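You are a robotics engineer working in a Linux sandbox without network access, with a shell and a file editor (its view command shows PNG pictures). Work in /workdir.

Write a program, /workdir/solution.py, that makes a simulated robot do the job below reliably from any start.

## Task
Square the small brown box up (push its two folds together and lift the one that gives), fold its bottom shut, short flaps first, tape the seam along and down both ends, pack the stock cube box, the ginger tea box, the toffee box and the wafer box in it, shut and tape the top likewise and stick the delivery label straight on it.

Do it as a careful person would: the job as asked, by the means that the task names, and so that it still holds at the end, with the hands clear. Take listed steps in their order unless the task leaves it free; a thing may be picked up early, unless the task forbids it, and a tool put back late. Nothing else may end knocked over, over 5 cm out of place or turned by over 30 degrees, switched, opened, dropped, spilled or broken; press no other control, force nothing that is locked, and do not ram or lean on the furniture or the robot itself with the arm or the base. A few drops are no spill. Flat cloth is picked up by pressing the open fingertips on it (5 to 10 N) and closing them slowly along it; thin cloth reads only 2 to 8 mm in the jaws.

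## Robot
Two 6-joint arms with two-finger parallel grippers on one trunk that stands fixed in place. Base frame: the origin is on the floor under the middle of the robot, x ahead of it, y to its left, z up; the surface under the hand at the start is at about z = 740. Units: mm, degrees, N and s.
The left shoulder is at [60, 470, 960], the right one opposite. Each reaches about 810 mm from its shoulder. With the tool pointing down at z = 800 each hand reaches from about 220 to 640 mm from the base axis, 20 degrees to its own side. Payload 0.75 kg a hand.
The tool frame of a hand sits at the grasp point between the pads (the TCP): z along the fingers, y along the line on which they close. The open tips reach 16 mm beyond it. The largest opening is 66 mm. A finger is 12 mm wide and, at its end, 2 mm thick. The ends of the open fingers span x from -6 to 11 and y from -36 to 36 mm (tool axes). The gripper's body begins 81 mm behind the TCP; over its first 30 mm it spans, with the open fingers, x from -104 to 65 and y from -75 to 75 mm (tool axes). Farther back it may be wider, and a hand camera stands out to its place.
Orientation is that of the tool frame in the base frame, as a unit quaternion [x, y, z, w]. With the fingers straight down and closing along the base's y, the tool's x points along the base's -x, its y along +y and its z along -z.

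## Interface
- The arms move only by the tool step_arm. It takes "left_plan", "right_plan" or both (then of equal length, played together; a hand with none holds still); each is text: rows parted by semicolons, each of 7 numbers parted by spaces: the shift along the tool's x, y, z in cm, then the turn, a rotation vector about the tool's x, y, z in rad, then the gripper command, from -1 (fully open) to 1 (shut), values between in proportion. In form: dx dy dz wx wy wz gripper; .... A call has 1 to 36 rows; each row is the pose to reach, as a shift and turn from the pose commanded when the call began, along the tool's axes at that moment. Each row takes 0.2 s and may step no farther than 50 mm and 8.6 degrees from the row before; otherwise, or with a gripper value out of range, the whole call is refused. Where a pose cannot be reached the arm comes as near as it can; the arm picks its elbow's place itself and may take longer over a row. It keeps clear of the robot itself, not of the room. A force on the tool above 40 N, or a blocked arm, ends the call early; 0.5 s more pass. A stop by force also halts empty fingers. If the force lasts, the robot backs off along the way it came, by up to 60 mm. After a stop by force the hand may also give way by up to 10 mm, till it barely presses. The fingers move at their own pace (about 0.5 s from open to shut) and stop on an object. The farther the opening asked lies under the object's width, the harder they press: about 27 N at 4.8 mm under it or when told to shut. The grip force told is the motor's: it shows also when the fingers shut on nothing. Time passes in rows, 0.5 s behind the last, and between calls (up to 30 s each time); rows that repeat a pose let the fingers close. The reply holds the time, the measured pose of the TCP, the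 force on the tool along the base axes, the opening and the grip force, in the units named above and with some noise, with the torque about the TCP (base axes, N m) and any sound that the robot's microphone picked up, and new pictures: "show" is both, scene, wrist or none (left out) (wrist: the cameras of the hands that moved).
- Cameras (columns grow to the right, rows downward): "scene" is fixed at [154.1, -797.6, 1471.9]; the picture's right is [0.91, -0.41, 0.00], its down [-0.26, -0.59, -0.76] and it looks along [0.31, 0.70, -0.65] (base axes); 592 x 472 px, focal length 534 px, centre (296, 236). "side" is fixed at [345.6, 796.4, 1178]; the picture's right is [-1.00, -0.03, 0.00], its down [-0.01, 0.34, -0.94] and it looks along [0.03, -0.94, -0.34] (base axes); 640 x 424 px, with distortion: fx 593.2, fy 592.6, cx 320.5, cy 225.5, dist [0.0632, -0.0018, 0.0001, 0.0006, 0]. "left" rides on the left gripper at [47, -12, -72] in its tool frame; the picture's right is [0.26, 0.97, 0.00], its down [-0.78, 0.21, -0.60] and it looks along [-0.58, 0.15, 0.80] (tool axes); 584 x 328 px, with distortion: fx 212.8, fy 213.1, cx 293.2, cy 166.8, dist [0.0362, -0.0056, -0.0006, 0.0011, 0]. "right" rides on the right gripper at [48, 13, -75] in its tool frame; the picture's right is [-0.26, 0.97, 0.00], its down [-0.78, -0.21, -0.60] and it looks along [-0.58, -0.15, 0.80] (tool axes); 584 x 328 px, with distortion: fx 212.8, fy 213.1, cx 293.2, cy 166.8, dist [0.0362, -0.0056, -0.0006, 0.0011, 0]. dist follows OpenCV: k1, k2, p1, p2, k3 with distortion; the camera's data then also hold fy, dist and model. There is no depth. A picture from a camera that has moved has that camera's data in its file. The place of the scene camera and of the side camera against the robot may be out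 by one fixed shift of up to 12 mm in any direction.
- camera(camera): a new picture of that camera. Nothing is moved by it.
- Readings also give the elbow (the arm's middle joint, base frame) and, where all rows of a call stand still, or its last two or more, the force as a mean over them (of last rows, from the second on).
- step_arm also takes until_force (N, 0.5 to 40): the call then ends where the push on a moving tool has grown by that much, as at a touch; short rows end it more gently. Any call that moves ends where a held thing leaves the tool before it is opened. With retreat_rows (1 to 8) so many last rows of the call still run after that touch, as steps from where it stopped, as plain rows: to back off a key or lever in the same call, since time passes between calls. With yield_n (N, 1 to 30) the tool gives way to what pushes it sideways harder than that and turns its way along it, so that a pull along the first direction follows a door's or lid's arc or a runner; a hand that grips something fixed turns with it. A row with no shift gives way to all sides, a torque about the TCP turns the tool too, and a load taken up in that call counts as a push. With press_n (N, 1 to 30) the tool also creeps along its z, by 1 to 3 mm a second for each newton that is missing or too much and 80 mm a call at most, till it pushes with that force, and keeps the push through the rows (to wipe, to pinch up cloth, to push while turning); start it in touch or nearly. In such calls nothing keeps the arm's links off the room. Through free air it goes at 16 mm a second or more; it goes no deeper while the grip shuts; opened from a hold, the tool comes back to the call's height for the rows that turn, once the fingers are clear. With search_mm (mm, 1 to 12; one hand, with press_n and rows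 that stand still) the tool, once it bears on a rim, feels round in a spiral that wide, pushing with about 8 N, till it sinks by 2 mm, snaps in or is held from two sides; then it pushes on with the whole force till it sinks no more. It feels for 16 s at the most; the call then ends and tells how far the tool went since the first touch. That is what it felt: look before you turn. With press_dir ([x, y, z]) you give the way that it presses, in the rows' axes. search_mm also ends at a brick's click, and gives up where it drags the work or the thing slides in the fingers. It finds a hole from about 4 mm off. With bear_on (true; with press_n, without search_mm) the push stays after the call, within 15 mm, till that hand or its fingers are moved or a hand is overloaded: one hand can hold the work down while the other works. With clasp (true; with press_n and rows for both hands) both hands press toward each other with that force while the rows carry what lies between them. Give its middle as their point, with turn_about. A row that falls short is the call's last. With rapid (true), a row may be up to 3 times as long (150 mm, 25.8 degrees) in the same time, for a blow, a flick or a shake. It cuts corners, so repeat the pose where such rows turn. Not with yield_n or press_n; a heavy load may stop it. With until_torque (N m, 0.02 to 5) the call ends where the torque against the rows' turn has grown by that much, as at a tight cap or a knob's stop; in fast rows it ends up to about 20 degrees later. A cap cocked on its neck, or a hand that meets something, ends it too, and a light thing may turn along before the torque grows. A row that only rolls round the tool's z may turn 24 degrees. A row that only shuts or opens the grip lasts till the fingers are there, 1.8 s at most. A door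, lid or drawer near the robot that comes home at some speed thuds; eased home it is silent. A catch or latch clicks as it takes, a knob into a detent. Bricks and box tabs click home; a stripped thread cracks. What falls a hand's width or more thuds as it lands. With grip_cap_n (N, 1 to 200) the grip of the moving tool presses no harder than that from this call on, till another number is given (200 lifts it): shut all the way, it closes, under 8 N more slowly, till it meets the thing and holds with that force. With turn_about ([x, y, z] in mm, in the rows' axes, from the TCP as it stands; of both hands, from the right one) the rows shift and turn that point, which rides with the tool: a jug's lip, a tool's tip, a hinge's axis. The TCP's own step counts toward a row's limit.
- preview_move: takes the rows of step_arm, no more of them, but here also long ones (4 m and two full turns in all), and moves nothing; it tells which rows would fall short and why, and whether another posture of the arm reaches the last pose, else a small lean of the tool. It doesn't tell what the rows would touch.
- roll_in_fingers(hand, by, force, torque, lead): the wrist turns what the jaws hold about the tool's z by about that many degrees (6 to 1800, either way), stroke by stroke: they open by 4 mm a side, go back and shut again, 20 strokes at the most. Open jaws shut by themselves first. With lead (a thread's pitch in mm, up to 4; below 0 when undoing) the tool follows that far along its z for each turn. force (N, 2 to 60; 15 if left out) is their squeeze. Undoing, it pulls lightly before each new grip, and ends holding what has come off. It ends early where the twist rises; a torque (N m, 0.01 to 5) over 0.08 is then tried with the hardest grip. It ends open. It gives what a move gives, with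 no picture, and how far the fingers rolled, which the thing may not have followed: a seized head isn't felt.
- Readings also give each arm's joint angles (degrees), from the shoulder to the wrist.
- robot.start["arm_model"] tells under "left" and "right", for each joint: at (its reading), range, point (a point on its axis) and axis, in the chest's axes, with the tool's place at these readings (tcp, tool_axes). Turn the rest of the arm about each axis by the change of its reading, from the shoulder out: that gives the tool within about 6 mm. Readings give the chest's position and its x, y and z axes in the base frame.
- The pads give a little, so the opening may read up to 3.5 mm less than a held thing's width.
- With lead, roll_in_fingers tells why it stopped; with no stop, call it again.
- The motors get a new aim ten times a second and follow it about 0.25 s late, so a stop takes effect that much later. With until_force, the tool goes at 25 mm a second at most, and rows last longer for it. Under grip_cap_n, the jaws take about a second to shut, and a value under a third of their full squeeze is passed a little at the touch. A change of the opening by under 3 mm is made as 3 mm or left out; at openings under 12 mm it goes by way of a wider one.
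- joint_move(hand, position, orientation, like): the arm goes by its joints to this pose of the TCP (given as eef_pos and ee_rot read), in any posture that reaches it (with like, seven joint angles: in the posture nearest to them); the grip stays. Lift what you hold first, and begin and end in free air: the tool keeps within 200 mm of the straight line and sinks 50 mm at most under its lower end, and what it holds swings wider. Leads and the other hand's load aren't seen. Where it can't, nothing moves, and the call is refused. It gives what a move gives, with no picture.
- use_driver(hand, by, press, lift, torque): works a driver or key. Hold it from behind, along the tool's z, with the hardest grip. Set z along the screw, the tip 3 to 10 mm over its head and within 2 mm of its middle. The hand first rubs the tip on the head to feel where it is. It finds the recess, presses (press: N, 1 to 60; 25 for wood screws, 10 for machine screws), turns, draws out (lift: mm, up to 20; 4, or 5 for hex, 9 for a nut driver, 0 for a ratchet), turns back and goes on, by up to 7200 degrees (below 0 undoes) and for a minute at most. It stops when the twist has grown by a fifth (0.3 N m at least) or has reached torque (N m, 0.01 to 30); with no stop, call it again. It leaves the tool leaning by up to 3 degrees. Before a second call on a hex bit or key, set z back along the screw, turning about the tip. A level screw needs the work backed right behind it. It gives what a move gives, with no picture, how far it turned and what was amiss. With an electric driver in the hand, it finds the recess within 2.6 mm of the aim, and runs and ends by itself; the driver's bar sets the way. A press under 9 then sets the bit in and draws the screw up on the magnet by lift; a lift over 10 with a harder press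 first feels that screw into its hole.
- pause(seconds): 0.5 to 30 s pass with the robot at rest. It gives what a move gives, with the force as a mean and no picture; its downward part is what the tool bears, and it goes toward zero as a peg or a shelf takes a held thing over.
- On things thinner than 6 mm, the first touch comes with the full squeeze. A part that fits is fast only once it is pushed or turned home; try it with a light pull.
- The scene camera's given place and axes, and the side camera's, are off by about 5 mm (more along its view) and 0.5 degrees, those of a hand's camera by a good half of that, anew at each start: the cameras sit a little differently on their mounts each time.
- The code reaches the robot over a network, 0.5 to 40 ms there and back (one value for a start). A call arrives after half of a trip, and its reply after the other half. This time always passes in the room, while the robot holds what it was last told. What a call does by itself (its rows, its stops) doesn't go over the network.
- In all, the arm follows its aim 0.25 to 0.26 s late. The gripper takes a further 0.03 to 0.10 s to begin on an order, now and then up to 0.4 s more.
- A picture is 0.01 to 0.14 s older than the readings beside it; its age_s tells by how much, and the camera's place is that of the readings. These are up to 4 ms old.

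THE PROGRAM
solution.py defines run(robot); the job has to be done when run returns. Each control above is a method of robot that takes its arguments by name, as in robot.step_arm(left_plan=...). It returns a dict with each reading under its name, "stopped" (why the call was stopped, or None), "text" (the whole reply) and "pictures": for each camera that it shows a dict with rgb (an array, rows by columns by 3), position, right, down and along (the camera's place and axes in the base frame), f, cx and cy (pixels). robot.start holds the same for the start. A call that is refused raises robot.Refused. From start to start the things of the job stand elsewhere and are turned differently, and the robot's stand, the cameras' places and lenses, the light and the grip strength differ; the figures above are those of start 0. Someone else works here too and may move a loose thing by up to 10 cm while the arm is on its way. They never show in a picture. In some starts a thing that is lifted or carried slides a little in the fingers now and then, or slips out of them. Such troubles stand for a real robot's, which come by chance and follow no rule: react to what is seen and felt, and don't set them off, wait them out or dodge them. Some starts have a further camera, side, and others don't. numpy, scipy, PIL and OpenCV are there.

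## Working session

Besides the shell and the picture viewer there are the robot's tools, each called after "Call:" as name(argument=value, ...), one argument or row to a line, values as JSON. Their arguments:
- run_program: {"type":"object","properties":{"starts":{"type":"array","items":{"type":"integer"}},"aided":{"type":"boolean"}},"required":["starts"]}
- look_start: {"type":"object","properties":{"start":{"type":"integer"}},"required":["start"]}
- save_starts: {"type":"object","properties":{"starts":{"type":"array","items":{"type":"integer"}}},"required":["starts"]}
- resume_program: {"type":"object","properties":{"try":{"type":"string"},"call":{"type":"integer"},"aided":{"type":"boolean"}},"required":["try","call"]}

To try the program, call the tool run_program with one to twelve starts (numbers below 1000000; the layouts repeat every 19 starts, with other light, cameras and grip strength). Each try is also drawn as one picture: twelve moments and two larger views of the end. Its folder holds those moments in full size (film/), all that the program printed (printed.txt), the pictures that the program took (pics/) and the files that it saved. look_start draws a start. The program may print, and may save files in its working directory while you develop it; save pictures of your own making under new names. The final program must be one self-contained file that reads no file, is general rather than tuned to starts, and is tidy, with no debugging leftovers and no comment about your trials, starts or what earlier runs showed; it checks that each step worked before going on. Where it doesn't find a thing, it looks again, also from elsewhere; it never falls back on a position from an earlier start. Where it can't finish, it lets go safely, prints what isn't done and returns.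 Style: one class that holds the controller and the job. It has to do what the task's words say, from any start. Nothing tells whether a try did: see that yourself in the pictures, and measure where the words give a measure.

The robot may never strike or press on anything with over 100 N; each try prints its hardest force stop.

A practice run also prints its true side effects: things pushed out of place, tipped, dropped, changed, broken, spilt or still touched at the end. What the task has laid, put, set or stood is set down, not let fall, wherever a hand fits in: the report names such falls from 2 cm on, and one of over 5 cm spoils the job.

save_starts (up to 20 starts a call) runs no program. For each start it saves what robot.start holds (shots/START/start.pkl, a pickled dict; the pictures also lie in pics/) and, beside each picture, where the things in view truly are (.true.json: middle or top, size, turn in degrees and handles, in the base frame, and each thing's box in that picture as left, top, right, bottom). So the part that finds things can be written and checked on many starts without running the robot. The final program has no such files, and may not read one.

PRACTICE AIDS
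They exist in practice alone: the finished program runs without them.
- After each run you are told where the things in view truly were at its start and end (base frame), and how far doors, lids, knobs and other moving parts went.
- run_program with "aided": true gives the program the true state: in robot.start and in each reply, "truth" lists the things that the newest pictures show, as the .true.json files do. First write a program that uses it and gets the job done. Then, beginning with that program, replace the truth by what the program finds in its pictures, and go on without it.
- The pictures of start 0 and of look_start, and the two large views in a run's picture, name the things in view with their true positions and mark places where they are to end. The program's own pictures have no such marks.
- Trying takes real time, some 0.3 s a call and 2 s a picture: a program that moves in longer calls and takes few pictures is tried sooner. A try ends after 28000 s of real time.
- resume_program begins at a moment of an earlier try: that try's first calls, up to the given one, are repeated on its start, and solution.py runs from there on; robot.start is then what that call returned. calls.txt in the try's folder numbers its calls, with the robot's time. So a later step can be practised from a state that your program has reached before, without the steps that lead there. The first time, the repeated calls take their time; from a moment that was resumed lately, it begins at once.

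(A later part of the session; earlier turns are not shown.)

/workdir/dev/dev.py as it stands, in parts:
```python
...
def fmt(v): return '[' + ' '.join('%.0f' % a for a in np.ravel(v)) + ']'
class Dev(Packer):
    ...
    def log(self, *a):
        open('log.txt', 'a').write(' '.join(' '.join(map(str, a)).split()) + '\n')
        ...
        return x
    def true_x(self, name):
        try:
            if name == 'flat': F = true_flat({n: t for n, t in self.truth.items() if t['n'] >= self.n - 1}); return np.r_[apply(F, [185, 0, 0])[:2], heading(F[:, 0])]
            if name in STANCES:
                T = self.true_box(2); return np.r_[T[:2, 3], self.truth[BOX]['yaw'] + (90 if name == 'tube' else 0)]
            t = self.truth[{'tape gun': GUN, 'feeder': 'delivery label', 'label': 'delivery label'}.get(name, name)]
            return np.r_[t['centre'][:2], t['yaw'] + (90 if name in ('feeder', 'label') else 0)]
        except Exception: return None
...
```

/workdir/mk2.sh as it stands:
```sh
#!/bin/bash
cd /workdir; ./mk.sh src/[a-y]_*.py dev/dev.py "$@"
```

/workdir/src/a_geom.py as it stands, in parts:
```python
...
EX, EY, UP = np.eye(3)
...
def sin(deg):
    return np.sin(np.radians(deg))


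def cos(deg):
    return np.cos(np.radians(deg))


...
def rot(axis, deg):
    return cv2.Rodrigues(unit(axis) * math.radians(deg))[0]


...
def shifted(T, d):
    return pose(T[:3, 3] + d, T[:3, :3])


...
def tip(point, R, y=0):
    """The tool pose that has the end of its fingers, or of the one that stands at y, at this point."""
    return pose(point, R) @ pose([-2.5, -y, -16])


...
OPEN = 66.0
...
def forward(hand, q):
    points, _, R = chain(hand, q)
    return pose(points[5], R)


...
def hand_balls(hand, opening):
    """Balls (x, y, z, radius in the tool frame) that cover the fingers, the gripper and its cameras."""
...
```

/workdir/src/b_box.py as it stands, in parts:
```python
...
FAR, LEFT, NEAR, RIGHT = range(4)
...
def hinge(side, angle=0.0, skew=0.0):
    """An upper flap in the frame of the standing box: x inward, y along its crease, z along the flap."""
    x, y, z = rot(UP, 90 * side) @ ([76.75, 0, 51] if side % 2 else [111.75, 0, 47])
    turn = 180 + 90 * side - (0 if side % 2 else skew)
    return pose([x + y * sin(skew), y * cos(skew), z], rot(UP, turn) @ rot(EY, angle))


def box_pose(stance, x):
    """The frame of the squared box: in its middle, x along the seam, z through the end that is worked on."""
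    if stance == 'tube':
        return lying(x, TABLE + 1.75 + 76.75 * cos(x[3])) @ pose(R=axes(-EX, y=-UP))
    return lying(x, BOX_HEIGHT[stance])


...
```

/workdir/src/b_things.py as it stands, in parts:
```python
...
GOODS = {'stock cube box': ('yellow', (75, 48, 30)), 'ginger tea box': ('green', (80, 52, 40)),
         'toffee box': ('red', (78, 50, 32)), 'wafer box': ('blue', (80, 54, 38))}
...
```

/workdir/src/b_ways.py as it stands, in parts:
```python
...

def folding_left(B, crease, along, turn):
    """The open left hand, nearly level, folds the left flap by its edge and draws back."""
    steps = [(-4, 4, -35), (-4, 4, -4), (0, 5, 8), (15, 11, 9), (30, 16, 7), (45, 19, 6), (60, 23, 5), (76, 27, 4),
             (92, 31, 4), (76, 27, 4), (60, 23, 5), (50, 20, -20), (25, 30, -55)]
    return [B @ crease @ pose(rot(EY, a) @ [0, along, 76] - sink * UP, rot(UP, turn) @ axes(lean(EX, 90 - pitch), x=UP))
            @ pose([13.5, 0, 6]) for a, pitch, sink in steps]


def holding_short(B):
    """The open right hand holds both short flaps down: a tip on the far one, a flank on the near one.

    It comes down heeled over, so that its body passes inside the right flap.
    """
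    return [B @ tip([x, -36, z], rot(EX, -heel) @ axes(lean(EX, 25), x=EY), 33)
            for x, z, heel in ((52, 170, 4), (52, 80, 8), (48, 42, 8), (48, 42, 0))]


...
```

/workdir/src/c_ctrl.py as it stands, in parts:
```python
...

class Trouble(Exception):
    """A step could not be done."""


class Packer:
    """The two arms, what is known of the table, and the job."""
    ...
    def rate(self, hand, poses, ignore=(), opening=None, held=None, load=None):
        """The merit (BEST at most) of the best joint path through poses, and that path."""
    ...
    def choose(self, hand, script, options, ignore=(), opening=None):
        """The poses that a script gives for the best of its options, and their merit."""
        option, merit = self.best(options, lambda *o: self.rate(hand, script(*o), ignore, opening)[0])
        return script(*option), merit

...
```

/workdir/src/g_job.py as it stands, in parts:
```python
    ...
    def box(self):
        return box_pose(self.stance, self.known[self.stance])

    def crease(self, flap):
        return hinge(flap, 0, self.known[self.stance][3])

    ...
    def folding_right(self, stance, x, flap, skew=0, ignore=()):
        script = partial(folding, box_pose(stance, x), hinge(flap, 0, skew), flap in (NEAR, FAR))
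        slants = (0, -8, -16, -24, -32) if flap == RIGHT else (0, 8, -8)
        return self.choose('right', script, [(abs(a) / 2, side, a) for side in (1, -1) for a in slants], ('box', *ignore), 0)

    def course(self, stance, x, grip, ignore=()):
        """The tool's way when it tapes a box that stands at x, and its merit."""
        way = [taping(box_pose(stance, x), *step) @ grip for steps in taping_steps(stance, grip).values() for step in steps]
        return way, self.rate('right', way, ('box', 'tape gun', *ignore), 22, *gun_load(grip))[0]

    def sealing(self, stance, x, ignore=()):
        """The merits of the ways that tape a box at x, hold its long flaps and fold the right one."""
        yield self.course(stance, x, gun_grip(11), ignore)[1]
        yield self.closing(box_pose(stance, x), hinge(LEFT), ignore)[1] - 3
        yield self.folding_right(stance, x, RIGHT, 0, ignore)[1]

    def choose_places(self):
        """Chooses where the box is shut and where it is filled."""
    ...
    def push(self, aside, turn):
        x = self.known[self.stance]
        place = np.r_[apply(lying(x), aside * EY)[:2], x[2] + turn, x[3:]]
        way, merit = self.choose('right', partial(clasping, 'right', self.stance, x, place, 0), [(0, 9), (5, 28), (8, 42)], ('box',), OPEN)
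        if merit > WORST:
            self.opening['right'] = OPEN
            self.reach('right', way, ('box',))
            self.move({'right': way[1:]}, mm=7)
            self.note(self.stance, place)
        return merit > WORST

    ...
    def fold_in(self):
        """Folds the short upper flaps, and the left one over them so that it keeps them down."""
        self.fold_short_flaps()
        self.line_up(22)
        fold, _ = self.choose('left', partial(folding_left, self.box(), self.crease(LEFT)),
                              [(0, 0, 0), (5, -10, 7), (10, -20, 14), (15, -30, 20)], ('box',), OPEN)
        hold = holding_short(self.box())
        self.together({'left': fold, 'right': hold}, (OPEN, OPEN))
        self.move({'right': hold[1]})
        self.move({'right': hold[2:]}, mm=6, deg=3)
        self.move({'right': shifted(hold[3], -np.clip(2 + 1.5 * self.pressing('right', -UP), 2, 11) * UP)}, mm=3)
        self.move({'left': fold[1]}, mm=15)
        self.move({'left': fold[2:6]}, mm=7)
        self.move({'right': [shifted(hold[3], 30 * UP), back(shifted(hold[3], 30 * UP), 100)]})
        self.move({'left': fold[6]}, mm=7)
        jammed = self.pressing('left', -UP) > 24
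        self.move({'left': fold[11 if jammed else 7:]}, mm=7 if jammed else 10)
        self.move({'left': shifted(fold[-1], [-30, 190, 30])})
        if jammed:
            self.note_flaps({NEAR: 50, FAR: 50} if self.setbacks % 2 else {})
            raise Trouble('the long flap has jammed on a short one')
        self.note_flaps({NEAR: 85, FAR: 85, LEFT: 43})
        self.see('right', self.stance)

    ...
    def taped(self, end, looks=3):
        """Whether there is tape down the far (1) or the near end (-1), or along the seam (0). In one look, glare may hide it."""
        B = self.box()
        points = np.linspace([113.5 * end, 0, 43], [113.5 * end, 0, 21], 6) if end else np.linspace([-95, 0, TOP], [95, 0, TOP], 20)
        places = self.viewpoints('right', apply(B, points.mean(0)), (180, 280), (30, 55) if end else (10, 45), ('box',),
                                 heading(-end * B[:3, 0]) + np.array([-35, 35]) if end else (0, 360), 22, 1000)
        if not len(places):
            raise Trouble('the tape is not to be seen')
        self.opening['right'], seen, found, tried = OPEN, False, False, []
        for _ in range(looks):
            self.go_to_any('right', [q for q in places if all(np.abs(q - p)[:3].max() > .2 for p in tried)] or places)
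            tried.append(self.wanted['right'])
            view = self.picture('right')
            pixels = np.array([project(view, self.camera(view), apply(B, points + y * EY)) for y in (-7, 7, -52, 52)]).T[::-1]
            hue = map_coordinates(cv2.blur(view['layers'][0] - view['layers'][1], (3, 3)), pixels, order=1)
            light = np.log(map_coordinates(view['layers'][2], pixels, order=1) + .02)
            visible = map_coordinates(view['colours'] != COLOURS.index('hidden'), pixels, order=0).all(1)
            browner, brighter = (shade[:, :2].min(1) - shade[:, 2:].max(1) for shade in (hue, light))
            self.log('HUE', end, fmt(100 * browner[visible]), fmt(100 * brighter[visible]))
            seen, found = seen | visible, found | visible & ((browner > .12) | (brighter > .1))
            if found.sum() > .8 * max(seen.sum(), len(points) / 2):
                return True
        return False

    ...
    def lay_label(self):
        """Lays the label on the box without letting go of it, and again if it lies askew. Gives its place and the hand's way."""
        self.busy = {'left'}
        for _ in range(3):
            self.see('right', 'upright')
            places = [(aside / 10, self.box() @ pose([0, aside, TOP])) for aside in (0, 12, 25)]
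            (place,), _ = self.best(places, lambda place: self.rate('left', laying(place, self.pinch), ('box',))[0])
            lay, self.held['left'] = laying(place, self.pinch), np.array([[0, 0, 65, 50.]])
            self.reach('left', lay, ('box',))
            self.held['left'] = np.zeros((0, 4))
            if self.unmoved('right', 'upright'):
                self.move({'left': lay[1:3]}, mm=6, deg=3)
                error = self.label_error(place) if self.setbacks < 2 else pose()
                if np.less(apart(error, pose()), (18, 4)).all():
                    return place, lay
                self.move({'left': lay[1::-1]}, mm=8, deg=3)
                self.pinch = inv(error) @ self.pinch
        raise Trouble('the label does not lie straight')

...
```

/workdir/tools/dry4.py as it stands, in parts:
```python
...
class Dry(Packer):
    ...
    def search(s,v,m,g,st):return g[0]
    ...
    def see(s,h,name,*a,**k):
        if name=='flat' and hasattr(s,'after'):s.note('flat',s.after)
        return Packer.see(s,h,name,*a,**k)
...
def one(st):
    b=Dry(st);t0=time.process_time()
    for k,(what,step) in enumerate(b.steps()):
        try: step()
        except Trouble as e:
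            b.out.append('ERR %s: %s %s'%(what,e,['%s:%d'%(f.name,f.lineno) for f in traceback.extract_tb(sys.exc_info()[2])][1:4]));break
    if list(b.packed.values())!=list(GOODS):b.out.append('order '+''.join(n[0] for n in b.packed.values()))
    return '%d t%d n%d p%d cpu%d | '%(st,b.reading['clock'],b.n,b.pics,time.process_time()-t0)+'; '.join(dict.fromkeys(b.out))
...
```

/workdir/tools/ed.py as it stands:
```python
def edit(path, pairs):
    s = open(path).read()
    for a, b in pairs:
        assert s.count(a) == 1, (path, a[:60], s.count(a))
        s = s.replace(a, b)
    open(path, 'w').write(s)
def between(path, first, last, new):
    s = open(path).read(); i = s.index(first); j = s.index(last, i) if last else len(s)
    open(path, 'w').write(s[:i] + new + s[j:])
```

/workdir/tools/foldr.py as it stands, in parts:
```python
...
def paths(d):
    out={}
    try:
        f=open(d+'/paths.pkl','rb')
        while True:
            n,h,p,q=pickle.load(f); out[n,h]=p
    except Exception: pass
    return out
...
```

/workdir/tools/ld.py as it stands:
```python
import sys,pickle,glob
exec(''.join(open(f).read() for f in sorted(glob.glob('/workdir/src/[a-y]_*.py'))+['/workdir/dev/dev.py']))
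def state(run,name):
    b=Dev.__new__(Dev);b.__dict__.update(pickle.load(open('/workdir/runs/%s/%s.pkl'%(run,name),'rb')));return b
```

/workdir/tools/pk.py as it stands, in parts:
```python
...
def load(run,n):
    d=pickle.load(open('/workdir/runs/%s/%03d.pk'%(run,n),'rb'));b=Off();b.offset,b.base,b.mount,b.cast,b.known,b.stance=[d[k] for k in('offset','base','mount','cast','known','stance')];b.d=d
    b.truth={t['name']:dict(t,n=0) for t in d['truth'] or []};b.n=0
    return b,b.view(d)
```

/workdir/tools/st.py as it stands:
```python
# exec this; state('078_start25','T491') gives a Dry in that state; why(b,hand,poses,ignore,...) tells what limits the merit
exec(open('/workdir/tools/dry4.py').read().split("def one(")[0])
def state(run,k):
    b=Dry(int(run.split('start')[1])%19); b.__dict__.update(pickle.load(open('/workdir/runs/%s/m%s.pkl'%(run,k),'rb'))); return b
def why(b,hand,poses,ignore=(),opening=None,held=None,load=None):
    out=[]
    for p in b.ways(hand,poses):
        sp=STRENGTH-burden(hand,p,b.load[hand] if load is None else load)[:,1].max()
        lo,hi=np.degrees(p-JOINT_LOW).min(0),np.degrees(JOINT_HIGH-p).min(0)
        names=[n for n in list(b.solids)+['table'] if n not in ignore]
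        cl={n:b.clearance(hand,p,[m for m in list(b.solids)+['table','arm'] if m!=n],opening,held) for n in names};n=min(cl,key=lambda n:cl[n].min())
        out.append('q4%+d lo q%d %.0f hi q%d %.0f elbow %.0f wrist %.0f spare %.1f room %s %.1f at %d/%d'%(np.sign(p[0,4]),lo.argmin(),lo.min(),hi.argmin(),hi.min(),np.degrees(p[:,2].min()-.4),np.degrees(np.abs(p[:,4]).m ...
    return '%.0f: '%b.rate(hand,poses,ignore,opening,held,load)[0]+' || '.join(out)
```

```bash
cd /workdir && cat > tools/foldl.py <<'EOF'
import glob,re,sys,numpy as np
for d in sorted(sum([glob.glob('runs/'+a+'*') for a in sys.argv[1:]],[])):
    try: L=open(d+'/log.txt').read().split('\n')
    except: continue
    ang={}; cur=None
    for l in L:
        m=re.match(r'SAW (inverted|upright) \[([^]]*)\] error \[([^]]*)\]',l)
        if m or l.startswith('TROUBLE'):
            if cur: print(cur+(' JAM' if 'jammed' in l else '')); cur=None
        if m: saw=(m[1],np.array(m[2].split(),float),np.array(m[3].split(),float))
        for a,v in re.findall(r' ([bflr][bt]f) (-?\d+)',l): ang[a]=int(v)
        if re.match(r'\d+ \S*shut/fold_in/move',l):
            t='t' if saw[0]=='upright' else 'b'
            if cur is None:
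                a=np.radians(saw[1][2]); cur='%s %s n%s ey%d seen %d true %d:'%(d[5:].replace('start',''),saw[0][0],l.split()[0],saw[2][:2]@[-np.sin(a),np.cos(a)],saw[1][5],ang.get('f'+t+'f',0)); k=0
            if '| L' in l:
                k+=1
                if k in(2,3,4): cur+=' | f%d s%d,%d e%s'%(ang.get('f'+t+'f',0),ang.get('l'+t+'f',0),ang.get('r'+t+'f',0),re.search(r' e\[\S+ \S+ ([^]]*)\]',l)[1])
EOF
python3 tools/foldl.py 078 079 | sort -k2,2 -s
```

```text
078_21 i n135 ey5 seen -1 true 0:
078_21 i n141 ey6 seen -1 true 0:
078_21 i n147 ey6 seen -1 true 0: | f37 s98,93 e10 | f52 s88,85 e11 | f39 s88,83 e-5
078_22 i n86 ey7 seen 7 true 0:
078_22 i n92 ey8 seen 8 true 0:
078_22 i n98 ey8 seen 6 true 0: | f27 s92,82 e19 | f33 s88,81 e29 | f15 s88,70 e3 JAM
078_22 i n124 ey7 seen 18 true 13: | f38 s93,90 e11 | f50 s88,85 e13 | f37 s88,82 e-5
078_25 i n124 ey9 seen 1 true 0:
078_25 i n130 ey10 seen 0 true 0:
078_25 i n136 ey10 seen -1 true 0: | f34 s99,94 e13 | f49 s88,85 e14 | f39 s88,83 e-2
078_28 i n104 ey11 seen -1 true 0:
078_28 i n110 ey13 seen -2 true 0:
078_28 i n116 ey15 seen -1 true 0: | f36 s100,92 e11 | f50 s88,85 e13 | f38 s88,83 e-3
078_29 i n93 ey4 seen -1 true 0:
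078_29 i n99 ey5 seen 1 true 0:
078_29 i n105 ey6 seen -1 true 0: | f31 s100,96 e14 | f48 s88,84 e14 | f39 s88,83 e-9
078_32 i n127 ey0 seen 5 true 0:
078_32 i n133 ey-2 seen 7 true 0:
078_32 i n139 ey-1 seen 6 true 0: | f22 s97,77 e19 | f22 s97,77 e32 | f9 s82,64 e-2 JAM
078_32 i n169 ey9 seen 15 true 9: | f33 s94,88 e12 | f43 s88,84 e18 | f37 s88,84 e-4
078_36 i n132 ey0 seen -3 true 0:
078_36 i n138 ey-4 seen 0 true 0:
078_36 i n152 ey-3 seen -2 true 0: | f9 s95,59 e25 | f9 s95,59 e38 | f1 s62,33 e-4 JAM
078_36 i n181 ey0 seen 2 true 0: | f10 s95,60 e24 | f10 s95,60 e39 | f2 s62,33 e-6 JAM
078_36 i n208 ey0 seen 1 true 0: | f9 s88,58 e25 | f9 s88,58 e39 | f1 s62,33 e-4 JAM
078_36 i n253 ey4 seen 2 true 1: | f9 s93,59 e23 | f9 s93,59 e38 | f1 s62,33 e-5 JAM
078_36 i n280 ey1 seen 1 true 0: | f9 s90,57 e24 | f9 s90,57 e38 | f1 s64,35 e-7 JAM
079_21 i n180 ey6 seen -2 true 0: | f33 s97,86 e14 | f43 s88,84 e20 | f37 s88,84 e1
079_25 i n159 ey8 seen 2 true 0: | f31 s98,89 e15 | f43 s88,84 e21 | f36 s88,84 e-8
079_28 i n114 ey13 seen -1 true 0: | f37 s101,95 e10 | f49 s88,85 e13 | f39 s88,83 e-4
079_38 i n119 ey-2 seen 2 true 0: | f38 s101,97 e9 | f51 s88,85 e12 | f39 s88,83 e-8
079_42 i n97 ey10 seen 3 true 0: | f40 s100,94 e8 | f54 s88,86 e10 | f40 s88,83 e-10
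079_46 i n130 ey3 seen 2 true 0: | f40 s98,92 e8 | f54 s88,86 e9 | f40 s88,83 e-4
079_49 i n136 ey1 seen -1 true 0: | f38 s98,93 e10 | f52 s88,85 e12 | f40 s88,83 e-1
079_50 i n114 ey7 seen 2 true 0: | f37 s100,92 e11 | f50 s88,85 e14 | f38 s88,83 e-2
079_52 i n98 ey4 seen -3 true 0: | f35 s103,98 e12 | f51 s88,85 e12 | f40 s88,83 e-6
079_53 i n157 ey11 seen 2 true 0: | f38 s98,90 e10 | f52 s88,85 e12 | f40 s88,83 e0
079_54 i n129 ey-2 seen 4 true 0: | f42 s103,92 e7 | f56 s88,86 e9 | f40 s88,83 e-3
079_56 i n110 ey4 seen 4 true 0: | f35 s102,99 e11 | f46 s88,84 e17 | f39 s88,84 e-9
078_25 u n422 ey8 seen -5 true -7:
078_25 u n428 ey7 seen -4 true -7:
078_25 u n459 ey9 seen -6 true -7: | f36 s91,97 e10 | f50 s86,87 e12 | f38 s86,87 e-4
078_32 u n414 ey3 seen -2 true -6:
078_32 u n420 ey2 seen 0 true -6:
078_32 u n426 ey3 seen -1 true -6: | f23 s82,92 e19 | f27 s82,83 e30 | f5 s58,62 e-3 JAM
078_32 u n449 ey5 seen 7 true 5: | f32 s84,92 e13 | f46 s86,87 e16 | f34 s86,87 e-3
079_21 u n559 ey6 seen -9 true -10: | f27 s92,100 e18 | f31 s84,83 e29 | f6 s64,60 e-0 JAM
079_21 u n577 ey7 seen 4 true 6: | f36 s94,96 e11 | f48 s86,85 e15 | f36 s86,85 e-0
079_25 u n547 ey8 seen -3 true -8: | f31 s91,99 e15 | f45 s86,86 e18 | f35 s86,86 e1
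079_28 u n404 ey12 seen -7 true -10: | f36 s94,101 e11 | f47 s87,87 e15 | f38 s87,87 e-5
079_38 u n402 ey-3 seen -9 true -10: | f36 s98,101 e12 | f48 s87,87 e14 | f38 s87,87 e-7
079_42 u n382 ey9 seen -1 true -8: | f37 s94,101 e11 | f49 s86,85 e14 | f39 s86,85 e-6
079_50 u n430 ey8 seen -6 true -8: | f31 s93,101 e15 | f36 s84,85 e26 | f8 s73,69 e-2 JAM
079_50 u n448 ey6 seen 8 true 8: | f38 s98,99 e10 | f48 s86,85 e16 | f35 s86,85 e-3
079_52 u n424 ey4 seen -9 true -8: | f37 s99,101 e11 | f52 s87,86 e11 | f39 s87,86 e-7
079_53 u n478 ey10 seen -7 true -12: | f34 s96,99 e12 | f48 s86,86 e14 | f38 s86,86 e-8
079_54 u n557 ey-3 seen -8 true -12: | f36 s95,102 e11 | f46 s85,86 e19 | f40 s85,86 e-8
```

```bash
cd /workdir && cat > /tmp/t.py <<'EOF'
import sys
exec(open('/workdir/tools/foldr.py').read().split("for d in sorted")[0])
for d in sorted(glob.glob('runs/079*')):
    L=open(d+'/log.txt').read().split('\n')
    f=open(d+'/paths.pkl','rb'); Q={}
    try:
        while True:
            n,h,p,q=pickle.load(f); Q[n,h]=(p,q)
    except Exception: pass
    m=pickle.load(open(d+'/m3.pkl','rb'))
    for l in L:
        if re.match(r'\d+ \S*shut/fold_in/move:1771',l):
            n=int(l.split()[0]); p0=np.array(re.search(r'R \[([^]]*)\]',l)[1].split(),float)
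            p1=shifted(forward('right',Q[n+3,'right'][1]+m['offset']['right']),m['base']['right'])[:3,3]
            print(d[5:],n,np.round(p1-p0,1), np.round(np.degrees(Q[n+3,'right'][1]-Q[n,'right'][0][-1]),1))
print(hand_balls('right',66))
EOF
python3 /tmp/t.py
```

```text
079_start21 182 [-0.3 -1.3 -1.8] [-0.  -0.8 -0.  -0.4 -0.2  0.2]
079_start21 561 [ 0.2  0.6 -0.4] [-0.3 -0.6 -0.  -0.6 -0.  -0.2]
079_start21 579 [ 0.6 -0.4 -0.4] [-0.3 -1.   0.2 -0.5  0.2  0.1]
079_start25 161 [ 0.1 -0.  -0.8] [-0.1 -0.7 -0.1 -0.4 -0.2  0.3]
079_start25 549 [-0.3  0.1 -0.9] [-0.5 -0.7 -0.  -0.5  0.   0.1]
079_start28 116 [-0.2 -0.2  0.1] [-0.1 -0.1  0.2 -0.5  0.1  0.4]
079_start28 406 [0.1 0.4 0.2] [-0.2 -0.2  0.2 -0.5  0.2  0.4]
079_start38 121 [ 0.4  0.2 -0.5] [ 0.  -0.1  0.3 -0.2  0.3  0.5]
079_start38 404 [ 0.2 -0.  -0.5] [-0.4 -0.1  0.3 -0.2  0.4 -0. ]
079_start42 99 [ 0.5 -0.3 -0.6] [-0.1  0.1 -0.2 -0.2 -0.   0.1]
079_start42 384 [-0.7  0.7 -0.5] [-0.2  0.2 -0.2 -0.1 -0.3  0.1]
079_start46 132 [ 0.2  0.  -0.3] [-0.2 -0.  -0.1 -0.1  0.1  0.1]
079_start49 138 [-0.8  0.  -1.1] [-0.1  0.2 -0.2 -0.2 -0.4 -0. ]
079_start50 116 [-1.  -0.8 -1. ] [-0.  -0.2  0.4 -0.4  0.2  0.3]
079_start50 432 [-0.3 -0.6 -1. ] [-0.3 -0.7  0.1 -0.4 -0.2  0. ]
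079_start50 450 [ 0.3 -0.3 -0.5] [-0.3 -0.6  0.2 -0.6 -0.2  0.3]
079_start52 100 [-0.5 -0.8  0.1] [ 0.   0.   0.3 -0.4  0.1  0.2]
079_start52 426 [ 0.3 -0.8 -0.9] [-0.4  0.3 -0.3 -0.6 -0.1  0.3]
079_start53 159 [-0.7  0.7 -0.9] [-0.1 -0.2  0.  -0.2 -0.1  0.4]
079_start53 480 [ 0.3  0.8 -0.3] [-0.3  0.1 -0.  -0.7  0.   0.4]
079_start54 131 [ 0.3 -0.6 -0. ] [-0.2  0.1 -0.1 -0.1 -0.2  0.1]
079_start54 559 [-0.6  0.4 -1.4] [-0.5  0.   0.1 -0.2  0.2 -0.2]
079_start56 112 [-0.2 -0.4 -1.3] [ 0.1  0.2  0.1 -0.3  0.2  0.4]
[[   0.   35.   12.    4.]
 [   0.  -35.   12.    4.]
 [   0.   37.    0.    8.]
 [   0.  -37.    0.    8.]
 [  -7.   40.  -15.    9.]
 [  -7.  -40.  -15.    9.]
 [   7.   40.  -15.    9.]
 [   7.  -40.  -15.    9.]
 [ -13.   44.  -33.   12.]
 [ -13.  -44.  -33.   12.]
 [  13.   44.  -33.   12.]
 [  13.  -44.  -33.   12.]
 [ -12.   47.  -55.   15.]
 [ -12.  -47.  -55.   15.]
 [  12.   47.  -55.   15.]
 [  12.  -47.  -55.   15.]
 [   0.   49.  -72.   20.]
 [   0.  -49.  -72.   20.]
 [ -12.  -58.  -92.   19.]
 [ -12.  -30.  -92.   19.]
 [ -12.    0.  -92.   19.]
 [ -12.   30.  -92.   19.]
 [ -12.   58.  -92.   19.]
 [  12.  -58.  -92.   19.]
 [  12.  -30.  -92.   19.]
 [  12.    0.  -92.   19.]
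 [  12.   30.  -92.   19.]
 [  12.   58.  -92.   19.]
 [  53.   13.  -72.   14.]
 [  50.   13.  -90.   14.]
 [ -85.    0. -120.   30.]
 [ -45.    0. -115.   22.]
 [   0.    0. -125.   33.]
 [   0.    0. -160.   30.]
 [   0.    0. -200.   35.]]
```

```bash
cd /workdir && cat > /tmp/e.py <<'EOF'
exec(open('/workdir/tools/ed.py').read())
edit('src/b_ways.py',[("B @ tip([x, -36, z], rot(EX, -heel)","B @ tip([x, -41, z], rot(EX, -heel)"),
("((52, 170, 4), (52, 80, 8), (48, 42, 8), (48, 42, 0))","((52, 170, 5), (52, 80, 10), (48, 42, 10), (48, 42, 0))")])
edit('src/g_job.py',[("[(0, 0, 0), (5, -10, 7), (10, -20, 14), (15, -30, 20)]","[(0, -10, 0), (5, -12, 7), (10, -20, 14), (15, -30, 20)]")])
EOF
python3 /tmp/e.py; cat > /tmp/t.py <<'EOF'
exec(open('/workdir/tools/st.py').read())
b=state('079_start46','3')
for stance in ('inverted','upright'):
  for x in ([355,-120,-26],[355,-130,-31],[340,-110,-35],[355,-150,-36],[375,-170,-34],[340,-130,-40],[390,-190,-34]):
    B=box_pose(stance,np.array(x,float))
    print(stance[0],x,why(b,'right',holding_short(B),('box',),OPEN)[:90],'| L',[round(b.rate('left',folding_left(B,hinge(LEFT),*o),('box',*GOODS),OPEN)[0]) for o in ((0,0),(-10,0),(-12,7),(-20,14))])
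EOF
python3 /tmp/t.py; ./lg 079_start52 0 999 'travel.*\| *$|fit |HUE' | grep -B14 -A12 "TROUBLE.*pack 1" | cut -c1-220
```

```text
i [355, -120, -26] 24: q4-1 lo q4 15 hi q3 17 elbow 60 wrist 64 spare 5.5 room stand 132.2 at 7/8 | L [22, 25, 25, 25]
i [355, -130, -31] 23: q4-1 lo q4 13 hi q3 16 elbow 61 wrist 66 spare 5.6 room stand 130.1 at 7/8 | L [-999, 0, 25, 25]
i [340, -110, -35] 18: q4-1 lo q4 9 hi q3 15 elbow 57 wrist 70 spare 5.3 room stand 117.0 at 7/8 | L [10, 23, 25, 25]
i [355, -150, -36] 22: q4-1 lo q4 12 hi q3 16 elbow 64 wrist 67 spare 5.8 room stand 128.4 at 7/8 | L [-999, -999, -999, 24]
i [375, -170, -34] 25: q4-1 lo q4 15 hi q3 17 elbow 65 wrist 64 spare 5.9 room table 139.2 at 7/8 | L [-999, -999, -999, -999]
i [340, -130, -40] 18: q4+1 lo q5 1 hi q4 27 elbow 60 wrist 72 spare 5.6 room stand 115.8 at 7/8 || q4-1 lo q | L [-999, -999, 2, 25]
i [390, -190, -34] 24: q4-1 lo q4 17 hi q3 17 elbow 67 wrist 62 spare 6.0 room table 139.2 at 7/8 | L [-999, -999, -999, -999]
u [355, -120, -26] 25: q4-1 lo q4 27 hi q3 17 elbow 70 wrist 54 spare 5.2 room table 65.4 at 7/8 | L [16, 19, 23, 25]
u [355, -130, -31] 25: q4-1 lo q4 25 hi q3 17 elbow 71 wrist 56 spare 5.3 room table 65.4 at 7/8 | L [-999, 5, 18, 24]
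u [340, -110, -35] 25: q4+1 lo q5 3 hi q1 37 elbow 67 wrist 61 spare 5.0 room table 65.4 at 7/8 || q4-1 lo q4 | L [12, 17, 22, 25]
u [355, -150, -36] 25: q4+1 lo q5 0 hi q1 41 elbow 74 wrist 57 spare 5.5 room table 65.4 at 7/8 || q4-1 lo q4 | L [-999, -999, -999, 17]
u [375, -170, -34] 25: q4-1 lo q4 27 hi q3 17 elbow 76 wrist 53 spare 5.6 room table 65.4 at 7/8 | L [-999, -999, -999, -999]
u [340, -130, -40] 25: q4+1 lo q5 7 hi q1 38 elbow 70 wrist 62 spare 5.3 room table 65.4 at 7/8 || q4-1 lo q4 | L [-999, -999, 14, 21]
u [390, -190, -34] 25: q4-1 lo q4 29 hi q3 18 elbow 77 wrist 51 spare 5.7 room table 65.4 at 7/8 | L [-999, -999, -999, -999]
207 slide/clasp:1625 L [339 -92 900] e[0 0 -6] F[3 -6 -2] R [311 -343 900] e[0 1 -2] F[3 -1 -4]
SAW inverted [359 -216 -6 -1 90 88 85 88] error [3 5 1]
215 turn_over:1609 L [372 -114 845] e[-1 1 -1] F[-4 5 3] R [347 -319 843] e[-1 0 -1] F[2 -1 -1]
216 turn_over/settle:1610 L [373 -115 846] e[0 0 0] F[-4 4 2] R [348 -318 843] e[1 0 -1] F[1 -1 0]
217 turn_over:1612 L [385 -121 847] e[13 8 1] F[-4 21 6] R [353 -311 844] e[4 -7 0] F[-2 -17 2] small [380 -141 866] y170 t90
218 turn_over:1612 L [394 -123 957] e[17 10 -7] F[6 5 -2] R [366 -312 960] e[2 -5 -3] F[3 -12 -4] small [388 -141 933] y-11 t91
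219 turn_over:1612 L [374 -122 831] e[13 10 -6] F[-3 14 2] R [348 -311 838] e[2 -4 -1] F[-3 -9 2] small [382 -143 806] y-9 t90
220 turn_over:1612 L [376 -123 816] e[14 10 -1] F[-4 23 7] R [349 -312 822] e[3 -5 2] F[-6 -13 12] small [383 -144 792] y-9 t90
221 turn_over:1612 L [365 -92 855] e[-1 1 -7] F[4 -5 -4] R [341 -346 862] e[-1 1 -3] F[2 0 -4]
MARK 5 call 223
SAW upright [370 -216 -9 0 -1 1 1 2] error [1 4 0]
229 pack/bend_long_flaps:1666 L [386 -118 975] e[1 1 -3] F[-6 8 -1] R [356 -312 975] e[1 1 -4] F[1 0 -3] btf -25 ftf -20 small [382 -142 792] y-9 t90
SAW upright [371 -215 -9 1 1 -26 2 -26] error [1 3 0]
SAW stock cube box [314 118 68 0] error [-2 3 0]
TROUBLE 234 pack 1 of the goods Trouble('the right hand cannot get at its work') ['pack:1691', 'lift_goods:1359', 'take:1301', 'plan:1297', 'reach:1007']
MARK T235 call 235
SAW upright [373 -217 -9 1 1 -28 4 -25] error [4 1 0]
SAW stock cube box [312 120 68 0] error [-4 5 0]
243 lift_goods/take:1306 L [309 117 810] e[-2 0 0] F[0 0 1]
244 take/settle:1307 L [309 117 806] e[-2 0 -4] F[1 -2 2]
246 lift_goods/take:1309 L [309 117 767] e[-2 -1 -1] F[1 -1 2]
247 take/jaws:1310 L [308 118 765] e[-3 0 -3] F[-1 0 2] w46.4 g4 stock [312 117 755] y-112 t0
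248 shift_goods/lift_goods:1363 L [309 118 873] e[-2 1 -5] F[0 0 -4] w46.4 stock [313 117 863] y-112 t0
249 reach/travel:1010 L [267 1 873] e[-1 0 -2] F[-2 6 -1] w46.4 stock [268 -2 863] y15 t1
250 shift_goods/put:1323 L [266 -1 807] e[-1 -1 0] F[0 -2 2] w46.4 stock [268 -3 797] y15 t0
251 put/settle:1324 L [266 -1 806] e[-1 -1 -1] F[1 -2 2] w46.4
252 shift_goods/put:1325 L [266 1 765] e[-2 0 0] F[0 0 3] w46.4 stock [267 -2 755] y15 t1
```

```bash
cd /workdir && for d in runs/079_start* runs/078_start32 runs/075_start7; do echo -n "$d: "; grep -E "SAW label" $d/log.txt | sed 's/SAW label//' | tr '\n' ';'; grep -E "SAW upright" $d/log.txt | tail -1 | sed 's/SAW upright//' | tr '\n' ' '; grep -oE "small \[[^]]*\] y-?[0-9]+" $d/log.txt | tail -1 | tr '\n' ' '; grep -oE "deliv \[[^]]*\] y-?[0-9]+ t[0-9]+" $d/log.txt | tail -1; done
```

```text
runs/079_start21:  [344 -111 -35] error [0 6 -0]; [345 -110 -35] error [5 4 0]; [345 -115 -35 -1 90 90 88 91] error [3 4 0] small [385 -55 792] y-35 deliv [340 -114 845] y-125 t0
runs/079_start25:  [356 -109 -39] error [13 4 1]; [353 -114 -35] error [10 5 -1]; [352 -116 -33] error [13 -0 0]; [355 -113 -33 -0 90 91 89 92] error [13 1 0] small [383 -49 792] y-33 deliv [339 -116 845] y-123 t0
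runs/079_start28:  [374 -107 -36] error [2 8 -0]; [374 -107 -36] error [6 5 0]; [378 -108 -36 -1 90 90 90 92] error [11 7 1] small [412 -52 792] y-37 deliv [368 -112 845] y-126 t0
runs/079_start38:  [365 -117 -37] error [1 -8 -0]; [358 -110 -37] error [-2 -4 -0]; [366 -114 -33 -0 90 92 90 93] error [-0 -4 -0] small [408 -45 792] y-33 deliv [360 -107 845] y-127 t0
runs/079_start42:  [344 -116 -34] error [6 4 1]; [342 -115 -35] error [7 3 0]; [345 -116 -31 -0 90 91 90 92] error [9 3 1] small [376 -53 792] y-32 deliv [335 -118 845] y-125 t1
runs/079_start46: small [490 7 866] y111 runs/079_start49: small [428 41 866] y94 runs/079_start50:  [340 -123 -39] error [-3 8 -0]; [349 -115 -35] error [-3 10 -1]; [347 -116 -34] error [-1 7 1]; [350 -118 -34 -0 90 90 89 92] error [1 8 1] small [393 -63 792] y-35 deliv [348 -123 845] y-125 t0
runs/079_start52:  [369 -95 -35] error [-2 6 -0]; [365 -96 -34] error [-2 2 1]; [372 -94 -34 -1 90 88 90 91] error [4 7 0] small [412 -38 792] y-34 deliv [367 -98 845] y-125 t0
runs/079_start53:  [361 -113 -41] error [3 8 -1]; [366 -117 -33] error [3 9 -0]; [364 -114 -32] error [5 8 0]; [365 -116 -33 0 90 90 90 90] error [7 6 1] small [399 -59 792] y-34 deliv [359 -122 845] y-122 t0
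runs/079_start54:  [384 -122 -34] error [-10 1 -0]; [382 -121 -34] error [-9 -1 -1]; [386 -123 -31 0 90 92 90 92] error [-6 -5 1] small [432 -53 792] y-32 deliv [391 -120 845] y-123 t0
runs/079_start56: small [515 37 864] y105 runs/078_start32:  [334 -114 -33] error [-3 5 -1]; [333 -112 -32] error [0 4 0]; [339 -116 -29 2 90 92 90 92] error [3 -1 2] small [376 -50 792] y-31 deliv [333 -116 845] y-122 t1
runs/075_start7:  [366 -113 -31] error [-1 6 -0]; [361 -122 -29 0 90 92 90 92] error [-2 4 1] small [375 -97 792] y-35 deliv [367 -119 845] y-121 t0
```

```bash
cd /workdir && cat > /tmp/e.py <<'EOF'
exec(open('/workdir/tools/ed.py').read())
edit('src/g_job.py',[('''    def course(self, stance''','''    def folding_left(self, stance, x, skew=0, ignore=()):
        options = [(0, -10, 0), (5, -12, 7), (10, -20, 14), (15, -30, 20), (20, -45, 26)]
        return self.choose('left', partial(folding_level, box_pose(stance, x), hinge(LEFT, 0, skew)), options, ('box', *ignore), OPEN)

    def course(self, stance'''),
('''        """The merits of the ways that tape a box at x, hold its long flaps and fold the right one."""''','''        """The merits of the ways that tape a box at x, and that hold and fold its long flaps."""'''),
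('''        yield self.folding_right(stance, x, RIGHT, 0, ignore)[1]
''','''        yield self.folding_right(stance, x, RIGHT, 0, ignore)[1]
        yield self.folding_left(stance, x, 0, ignore)[1]
'''),
('''        fold, _ = self.choose('left', partial(folding_left, self.box(), self.crease(LEFT)),
                              [(0, -10, 0), (5, -12, 7), (10, -20, 14), (15, -30, 20)], ('box',), OPEN)
        hold = holding_short(self.box())
''','''        x = self.known[self.stance]
        fold, hold = self.folding_left(self.stance, x, x[3])[0], holding_short(self.box())
'''),
('''        for _ in range(3):
            self.see('right', 'upright')
            places = [(aside''','''        for askew in (2.5, 3.5, 5):
            self.see('right', 'upright')
            places = [(aside'''),
("(18, 4)).all()","(18, askew)).all()")])
edit('src/b_ways.py',[("def folding_left(","def folding_level(")])
EOF
python3 /tmp/e.py; time python3 tools/dry4.py 2>&1 | grep -v "^The label"
```

```text
0 t1148 n371 p72 cpu29 | bench [355 -130 -34]; drag 130 [-28 28]->[466 -245 -54]; tof->[463 40]; slide-turn_over
1 t1066 n339 p67 cpu22 | bench [355 -130 -34]; slide-turn_over
2 t1142 n381 p75 cpu28 | bench [355 -130 -34]; drag -130 [0 100]->[368 -175 -107]; gin->[265 80]; l sto[-12 9 1]; sto->[400 160]; r waf[610 -97 -121 0 12 28 -1]; slide-turn_over
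3 t1104 n352 p69 cpu31 | bench [355 -130 -34]; fill [355 -220 0]; slide-turn_over; l sto[12 -9 -1]
4 t1109 n354 p69 cpu32 | bench [345 -130 -37]; fill [370 -205 0]; slide-turn_over
5 t1148 n366 p71 cpu30 | bench [355 -130 -34]; fill [355 -220 0]; sto->[490 240]; slide-turn_over
6 t1167 n385 p74 cpu30 | bench [355 -130 -37]; drag 130 [100 0]->[374 -252 -92]; sto->[445 160]; tof->[490 280]; slide-turn_over
7 t1105 n363 p71 cpu24 | bench [355 -130 -34]; sto->[355 120]; slide-turn_over
8 t1162 n384 p75 cpu25 | bench [355 -130 -34]; l tof[0 9 1]; tof->[490 280]; sto->[400 120]; slide-turn_over; slide-peel
9 t1097 n349 p69 cpu21 | bench [355 -130 -34]; sto->[288 80]; slide-turn_over
10 t1073 n336 p67 cpu24 | bench [355 -130 -34]; fill [370 -220 0]; slide-turn_over
11 t1156 n373 p73 cpu45 | bench [355 -130 -34]; fill [355 -175 -6]; drag 130 [49 -49]->[391 -209 -91]; gin->[490 320]; r tap[376 -496 12 0 0 180]; slide-turn_over
12 t1064 n336 p67 cpu21 | bench [355 -130 -34]; fill [370 -220 0]; sto->[265 80]; slide-turn_over
13 t1121 n368 p72 cpu28 | bench [355 -130 -34]; drag -130 [-71 71]->[347 -242 -95]; tof->[490 0]; sto->[400 120]; slide-turn_over
14 t1068 n343 p68 cpu47 | fill [355 -220 -6]; take_gun:1884 r m-1(e19 c28); l tof[24 9 -1]
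15 t1139 n370 p72 cpu29 | bench [355 -130 -34]; fill [370 -220 0]; drag -130 [70 0]->[338 -267 -85]; sto->[265 80]; tof->[490 120]; slide-turn_over
16 t1222 n392 p75 cpu64 | bench [385 -130 -34]; fill [400 -235 6]; waf->[383 200]; r sto[533 33 -9 0 -24 23 -1]; slide-line_up; slide-turn_over; take_gun:1884 r m0(e13 c9)
17 t1094 n365 p72 cpu25 | bench [355 -130 -34]; drag -130 [-71 71]->[373 -147 -111]; tof->[310 240]; sto->[490 280]; slide-turn_over
18 t1068 n338 p67 cpu19 | bench [355 -130 -34]; sto->[283 80]; slide-turn_over
real	5m9.798s
user	9m40.966s
sys	0m1.189s
```

```bash
cd /workdir && cat src/d_look.py src/z_run.py mk.sh; sed -n 1,45p src/a_geom.py
```

```text
    # -------------------------------------------------------------- looking

    def viewpoints(self, hand, target, distance, slant, ignore=(), headings=(0, 360), below=-17, count=300):
        """Postures from which the hand's camera has a free sight of a point, so many degrees below its axis."""
        found, chance, solids = [], self.random.uniform, self.obstacles(ignore)
        theirs, sizes = self.balls(OTHER[hand], self.wanted[OTHER[hand]])
        for _ in range(count):
            along = lean(rot(UP, chance(*headings)) @ EX, chance(*slant))
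            eye = target - chance(*distance) * along
            camera = pose(eye, rot(along, chance(0, 360)) @ axes(along, x=EX) @ rot(EX, below))
            postures = [q for q in self.postures(hand, camera @ inv(self.mount[hand])) if self.ease(q[None]) > 10 and abs(q[4]) > .35]
            sight = np.linspace(eye, target - 70 * along, 12)
            if postures and (np.linalg.norm(sight[:, None] - theirs, axis=2) - sizes).min() > 30 \
                    and all(block_distance(sight, solid).min() > 15 for solid in solids):
                found += postures
        found = np.reshape(found, (-1, 6))
        return found[(self.clearance(hand, found, opening=OPEN) > 35) & (found[:, 2] < 2.5)] if len(found) else found

    def picture(self, hand):
        """A view from a hand's camera: straightened, sorted by colour, with the arms marked as hiding it."""
        shot = self.call('camera', camera=hand)['pictures'][hand]
        view = dict(hand=hand, joints=self.joints(hand), focus=np.array([shot['f'], shot.get('fy', shot['f'])]),
                    centre=np.array([shot['cx'], shot['cy']]) - .5)
        lens = np.vstack([np.column_stack([np.diag(view['focus']), view['centre']]), UP])
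        rgb = cv2.undistort(shot['rgb'], lens, np.array(shot.get('dist', [0] * 5), float)).astype(np.float32)
        colours = view['colours'] = classify(rgb, self.cast.setdefault(hand, colour_cast(rgb)))
        fingers = np.vstack([(FINGER + [0, self.reading[hand + '_width'] / 2, 0]) * [1, s, 1] for s in (1, -1)])
        fingers = outline(view, project(view, self.mount[hand], fingers), np.arange(len(fingers)).reshape(2, -1))[0]
        other, (height, width) = OTHER[hand], colours.shape
        centres, radii = self.balls(other, self.joints(other), held=np.zeros((0, 4)))
        centres = apply(inv(self.camera(view)), centres[0])
        sight = rays(view, np.stack(np.meshgrid(np.arange(1.5, width, 4), np.arange(1.5, height, 4)), -1))
        beside = np.sqrt(np.abs((centres ** 2).sum(1) - np.maximum(sight @ centres.T, 0) ** 2)) - radii
        beside = cv2.resize(beside.min(-1), (width, height))
        plain = grown(~grown(~np.isin(colours, [COLOURS.index('grey'), COLOURS.index('dark')]) & (fingers == 0), 2), 3)
        vivid = np.isin(colours, [COLOURS.index(name) for name in ('yellow', 'green', 'red', 'blue')])
        hidden = ~vivid & ((fingers > 0) | (beside < -2)) | plain & (grown(fingers, 20) | (beside < 30))
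        colours[hidden | grown(rgb.max(-1) == 0, 2)] = COLOURS.index('hidden')
        return dict(view, rgb=rgb, logs=np.log(cv2.GaussianBlur(rgb, (0, 0), 1) + 12), layers=[*cv2.split(chroma(rgb, .4)), rgb[..., 1] / 500])

    def camera(self, view):
        return self.tool(view['hand'], view['joints']) @ self.mount[view['hand']]

    def shows(self, view, points, colours):
        """For each of some points, whether a view has one of these colours there."""
        pixels = project(view, self.camera(view), points).T[::-1]
        found = map_coordinates(view['colours'], pixels, order=0, cval=COLOURS.index('hidden'))
        return np.isin(found, [COLOURS.index(colour) for colour in colours.split()])

    def drawn(self, views, model):
        """The pixels of a model's corners in each view, and for each look the rows of its shapes."""
        shapes = [shape for look in model for shape in model[look]]
        rows = iter(np.split(np.arange(sum(map(len, shapes))), np.cumsum([len(shape) for shape in shapes])))
        pixels = np.array([project(view, self.camera(view), np.vstack(shapes)) for view in views])
        return pixels, {look: [next(rows) for _ in model[look]] for look in model}

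    def cover(self, views, model):
        """The sum of the evidence that a model covers."""
        pixels, groups = self.drawn(views, model)
        total = 0
        for (view, seen), look in itertools.product(zip(views, pixels), groups):
            mask = outline(view, seen, groups[look])[0]
            total += cv2.mean(evidence(view, look), mask)[0] * cv2.countNonZero(mask)
        return total

    def search(self, views, model, guesses, steps):
        """The parameters, climbed to from the best of some guesses, with which a model covers most evidence.

        Those from the fifth on are the angles of flaps, which may hardly show: they change only for a clear gain.
        """
        def worth(x):
            return self.cover(views, model(x)) - np.minimum(40 * np.abs(x - guesses[0])[4:], 350).sum()
        results = []
        for score, x in sorted(((worth(x), x) for x in guesses), key=lambda r: -r[0])[:3]:
            for scale in (1, .5, .25, .12):
                before = None
                while before != score:
                    before = score
                    for step in np.vstack([np.diag(steps), -np.diag(steps)]) * scale:
                        trial = worth(x + step) if step.any() else score
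                        if trial > score + 2:
                            score, x = trial, x + step
            results.append((score, np.array(x, float)))
        return max(results, key=lambda r: r[0])[1]

    def refine(self, views, model, x, spread, prior=None, widths=(10, 6, 3, 2)):
        """Fits a model's outline to the edges in the views.

        Gives its numbers, for each view how many edge points it hit and sought, and how unsure each number is.
        """
        prior = x if prior is None else prior
        for width in widths:
            pixels, groups = self.drawn(views, model(x))
            slopes = np.stack([self.drawn(views, model(x + d))[0] - pixels for d in .01 * np.eye(len(x))], -1) / .01
            found = [(k, *edges(view, look, pixels[k], groups[look], width))
                     for k, view in enumerate(views) for look in groups]
            misses = np.concatenate([A @ pixels[k].ravel() - b for k, A, b, _ in found])
            J = np.vstack([A @ slopes[k].reshape(-1, len(x)) for k, A, _, _ in found])
            step, stiff = np.zeros(len(x)), (max(width / 3, 1) / np.array(spread, float)) ** 2
            for scale in (1, .5, .3, .25, .25):
                weighted = J.T / (1 + ((misses + J @ step) / (scale * width)) ** 2)
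                step = -np.linalg.solve(weighted @ J + np.diag(stiff), weighted @ misses + stiff * (x - prior))
            x = x + step
        owners = np.concatenate([[k] * len(b) for k, _, b, _ in found]).astype(int)
        hits = np.bincount(owners, np.abs(misses + J @ step) < 1.5, len(views))
        sought = np.bincount([k for k, *_ in found], [sought for *_, sought in found])
        return x, hits, sought, np.sqrt(np.diag(np.linalg.inv(weighted @ J + np.diag(stiff))))

    def blobs(self, views, look, height, low, high):
        """Where patches of a look lie at some height, within these bounds of x and y."""
        found = []
        for view in views:
            camera = self.camera(view)
            _, _, stats, middles = cv2.connectedComponentsWithStats(cv2.erode((evidence(view, look) > 0).astype(np.uint8), None))
            for sight in rays(view, middles[1:][stats[1:, 4] > 40]) @ camera[:3, :3].T:
                point = (camera[:3, 3] + sight * (height - camera[2, 3]) / min(sight[2], -.01))[:2]
                if (point > low).all() and (point < high).all():
                    found.append(point)
        return found


def run(robot):
    Packer(robot).work()
#!/bin/bash
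cat "$@" > /workdir/solution.py && python3 -m py_compile /workdir/solution.py && rm -rf /workdir/__pycache__
"""Squares a flat carton, tapes its bottom, packs four small boxes, tapes its top and labels it.

Lengths are in mm, angles in degrees (joint angles in radians), poses are 4 x 4 matrices.
"""
import itertools
import math
import re
from functools import partial

import cv2
import numpy as np
from scipy.ndimage import map_coordinates
from scipy.optimize import minimize
from scipy.spatial.transform import Rotation

EX, EY, UP = np.eye(3)
TABLE, STAND = 740.0, 175.0


# ------------------------------------------------------------------ geometry

def unit(v):
    return np.asarray(v, float) / np.linalg.norm(v, axis=-1, keepdims=True)


def sin(deg):
    return np.sin(np.radians(deg))


def cos(deg):
    return np.cos(np.radians(deg))


def heading(v):
    return math.degrees(math.atan2(v[1], v[0]))


def wrap(deg, period=360):
    return (deg + period / 2) % period - period / 2


def rot(axis, deg):
    return cv2.Rodrigues(unit(axis) * math.radians(deg))[0]
```

```bash
cd /workdir && cat > /tmp/e.py <<'EOF'
exec(open('/workdir/tools/ed.py').read())
edit('src/c_ctrl.py',[('''class Trouble(Exception):
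    """A step could not be done."""


''','')])
edit('src/d_look.py',[("dict(view, rgb=rgb, logs","dict(view, logs")])
edit('src/g_job.py',[("            self.log('HUE', end, fmt(100 * browner[visible]), fmt(100 * brighter[visible]))\n","")])
edit('dev/dev.py',[("    def true_x(self, name):","""    def taped(self, end, *a, **k):
        r = Packer.taped(self, end, *a, **k); self.log('  TAPED', end, r); return r
    def true_x(self, name):""")])
EOF
python3 /tmp/e.py; sed -i 's/Trouble(/RuntimeError(/g' src/*.py; grep -n "Trouble\|\['rgb'\]" src/*.py tools/dry4.py tools/st.py dev/dev.py; python3 tools/dry4.py 3 16 | grep -v "^The label"; ./mk2.sh exp/j2.py; awk '{ if (length($0)>130) n++ } END {print n}' src/*.py; python3 -m pyflakes solution.py 2>&1 | head
```

```text
src/d_look.py:26:        rgb = cv2.undistort(shot['rgb'], lens, np.array(shot.get('dist', [0] * 5), float)).astype(np.float32)
tools/dry4.py:85:        except Trouble as e:
3 t1104 n352 p69 cpu31 | bench [355 -130 -34]; fill [355 -220 0]; slide-turn_over; l sto[12 -9 -1]
16 t1222 n392 p75 cpu67 | bench [385 -130 -34]; fill [400 -235 6]; waf->[383 200]; r sto[533 33 -9 0 -24 23 -1]; slide-line_up; slide-turn_over; take_gun:1880 r m0(e13 c9)
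22
python3.13: No module named pyflakes
```

```bash
cd /workdir && sed -i 's/except Trouble as e/except RuntimeError as e/' tools/dry4.py
```

```text
(no output)
```

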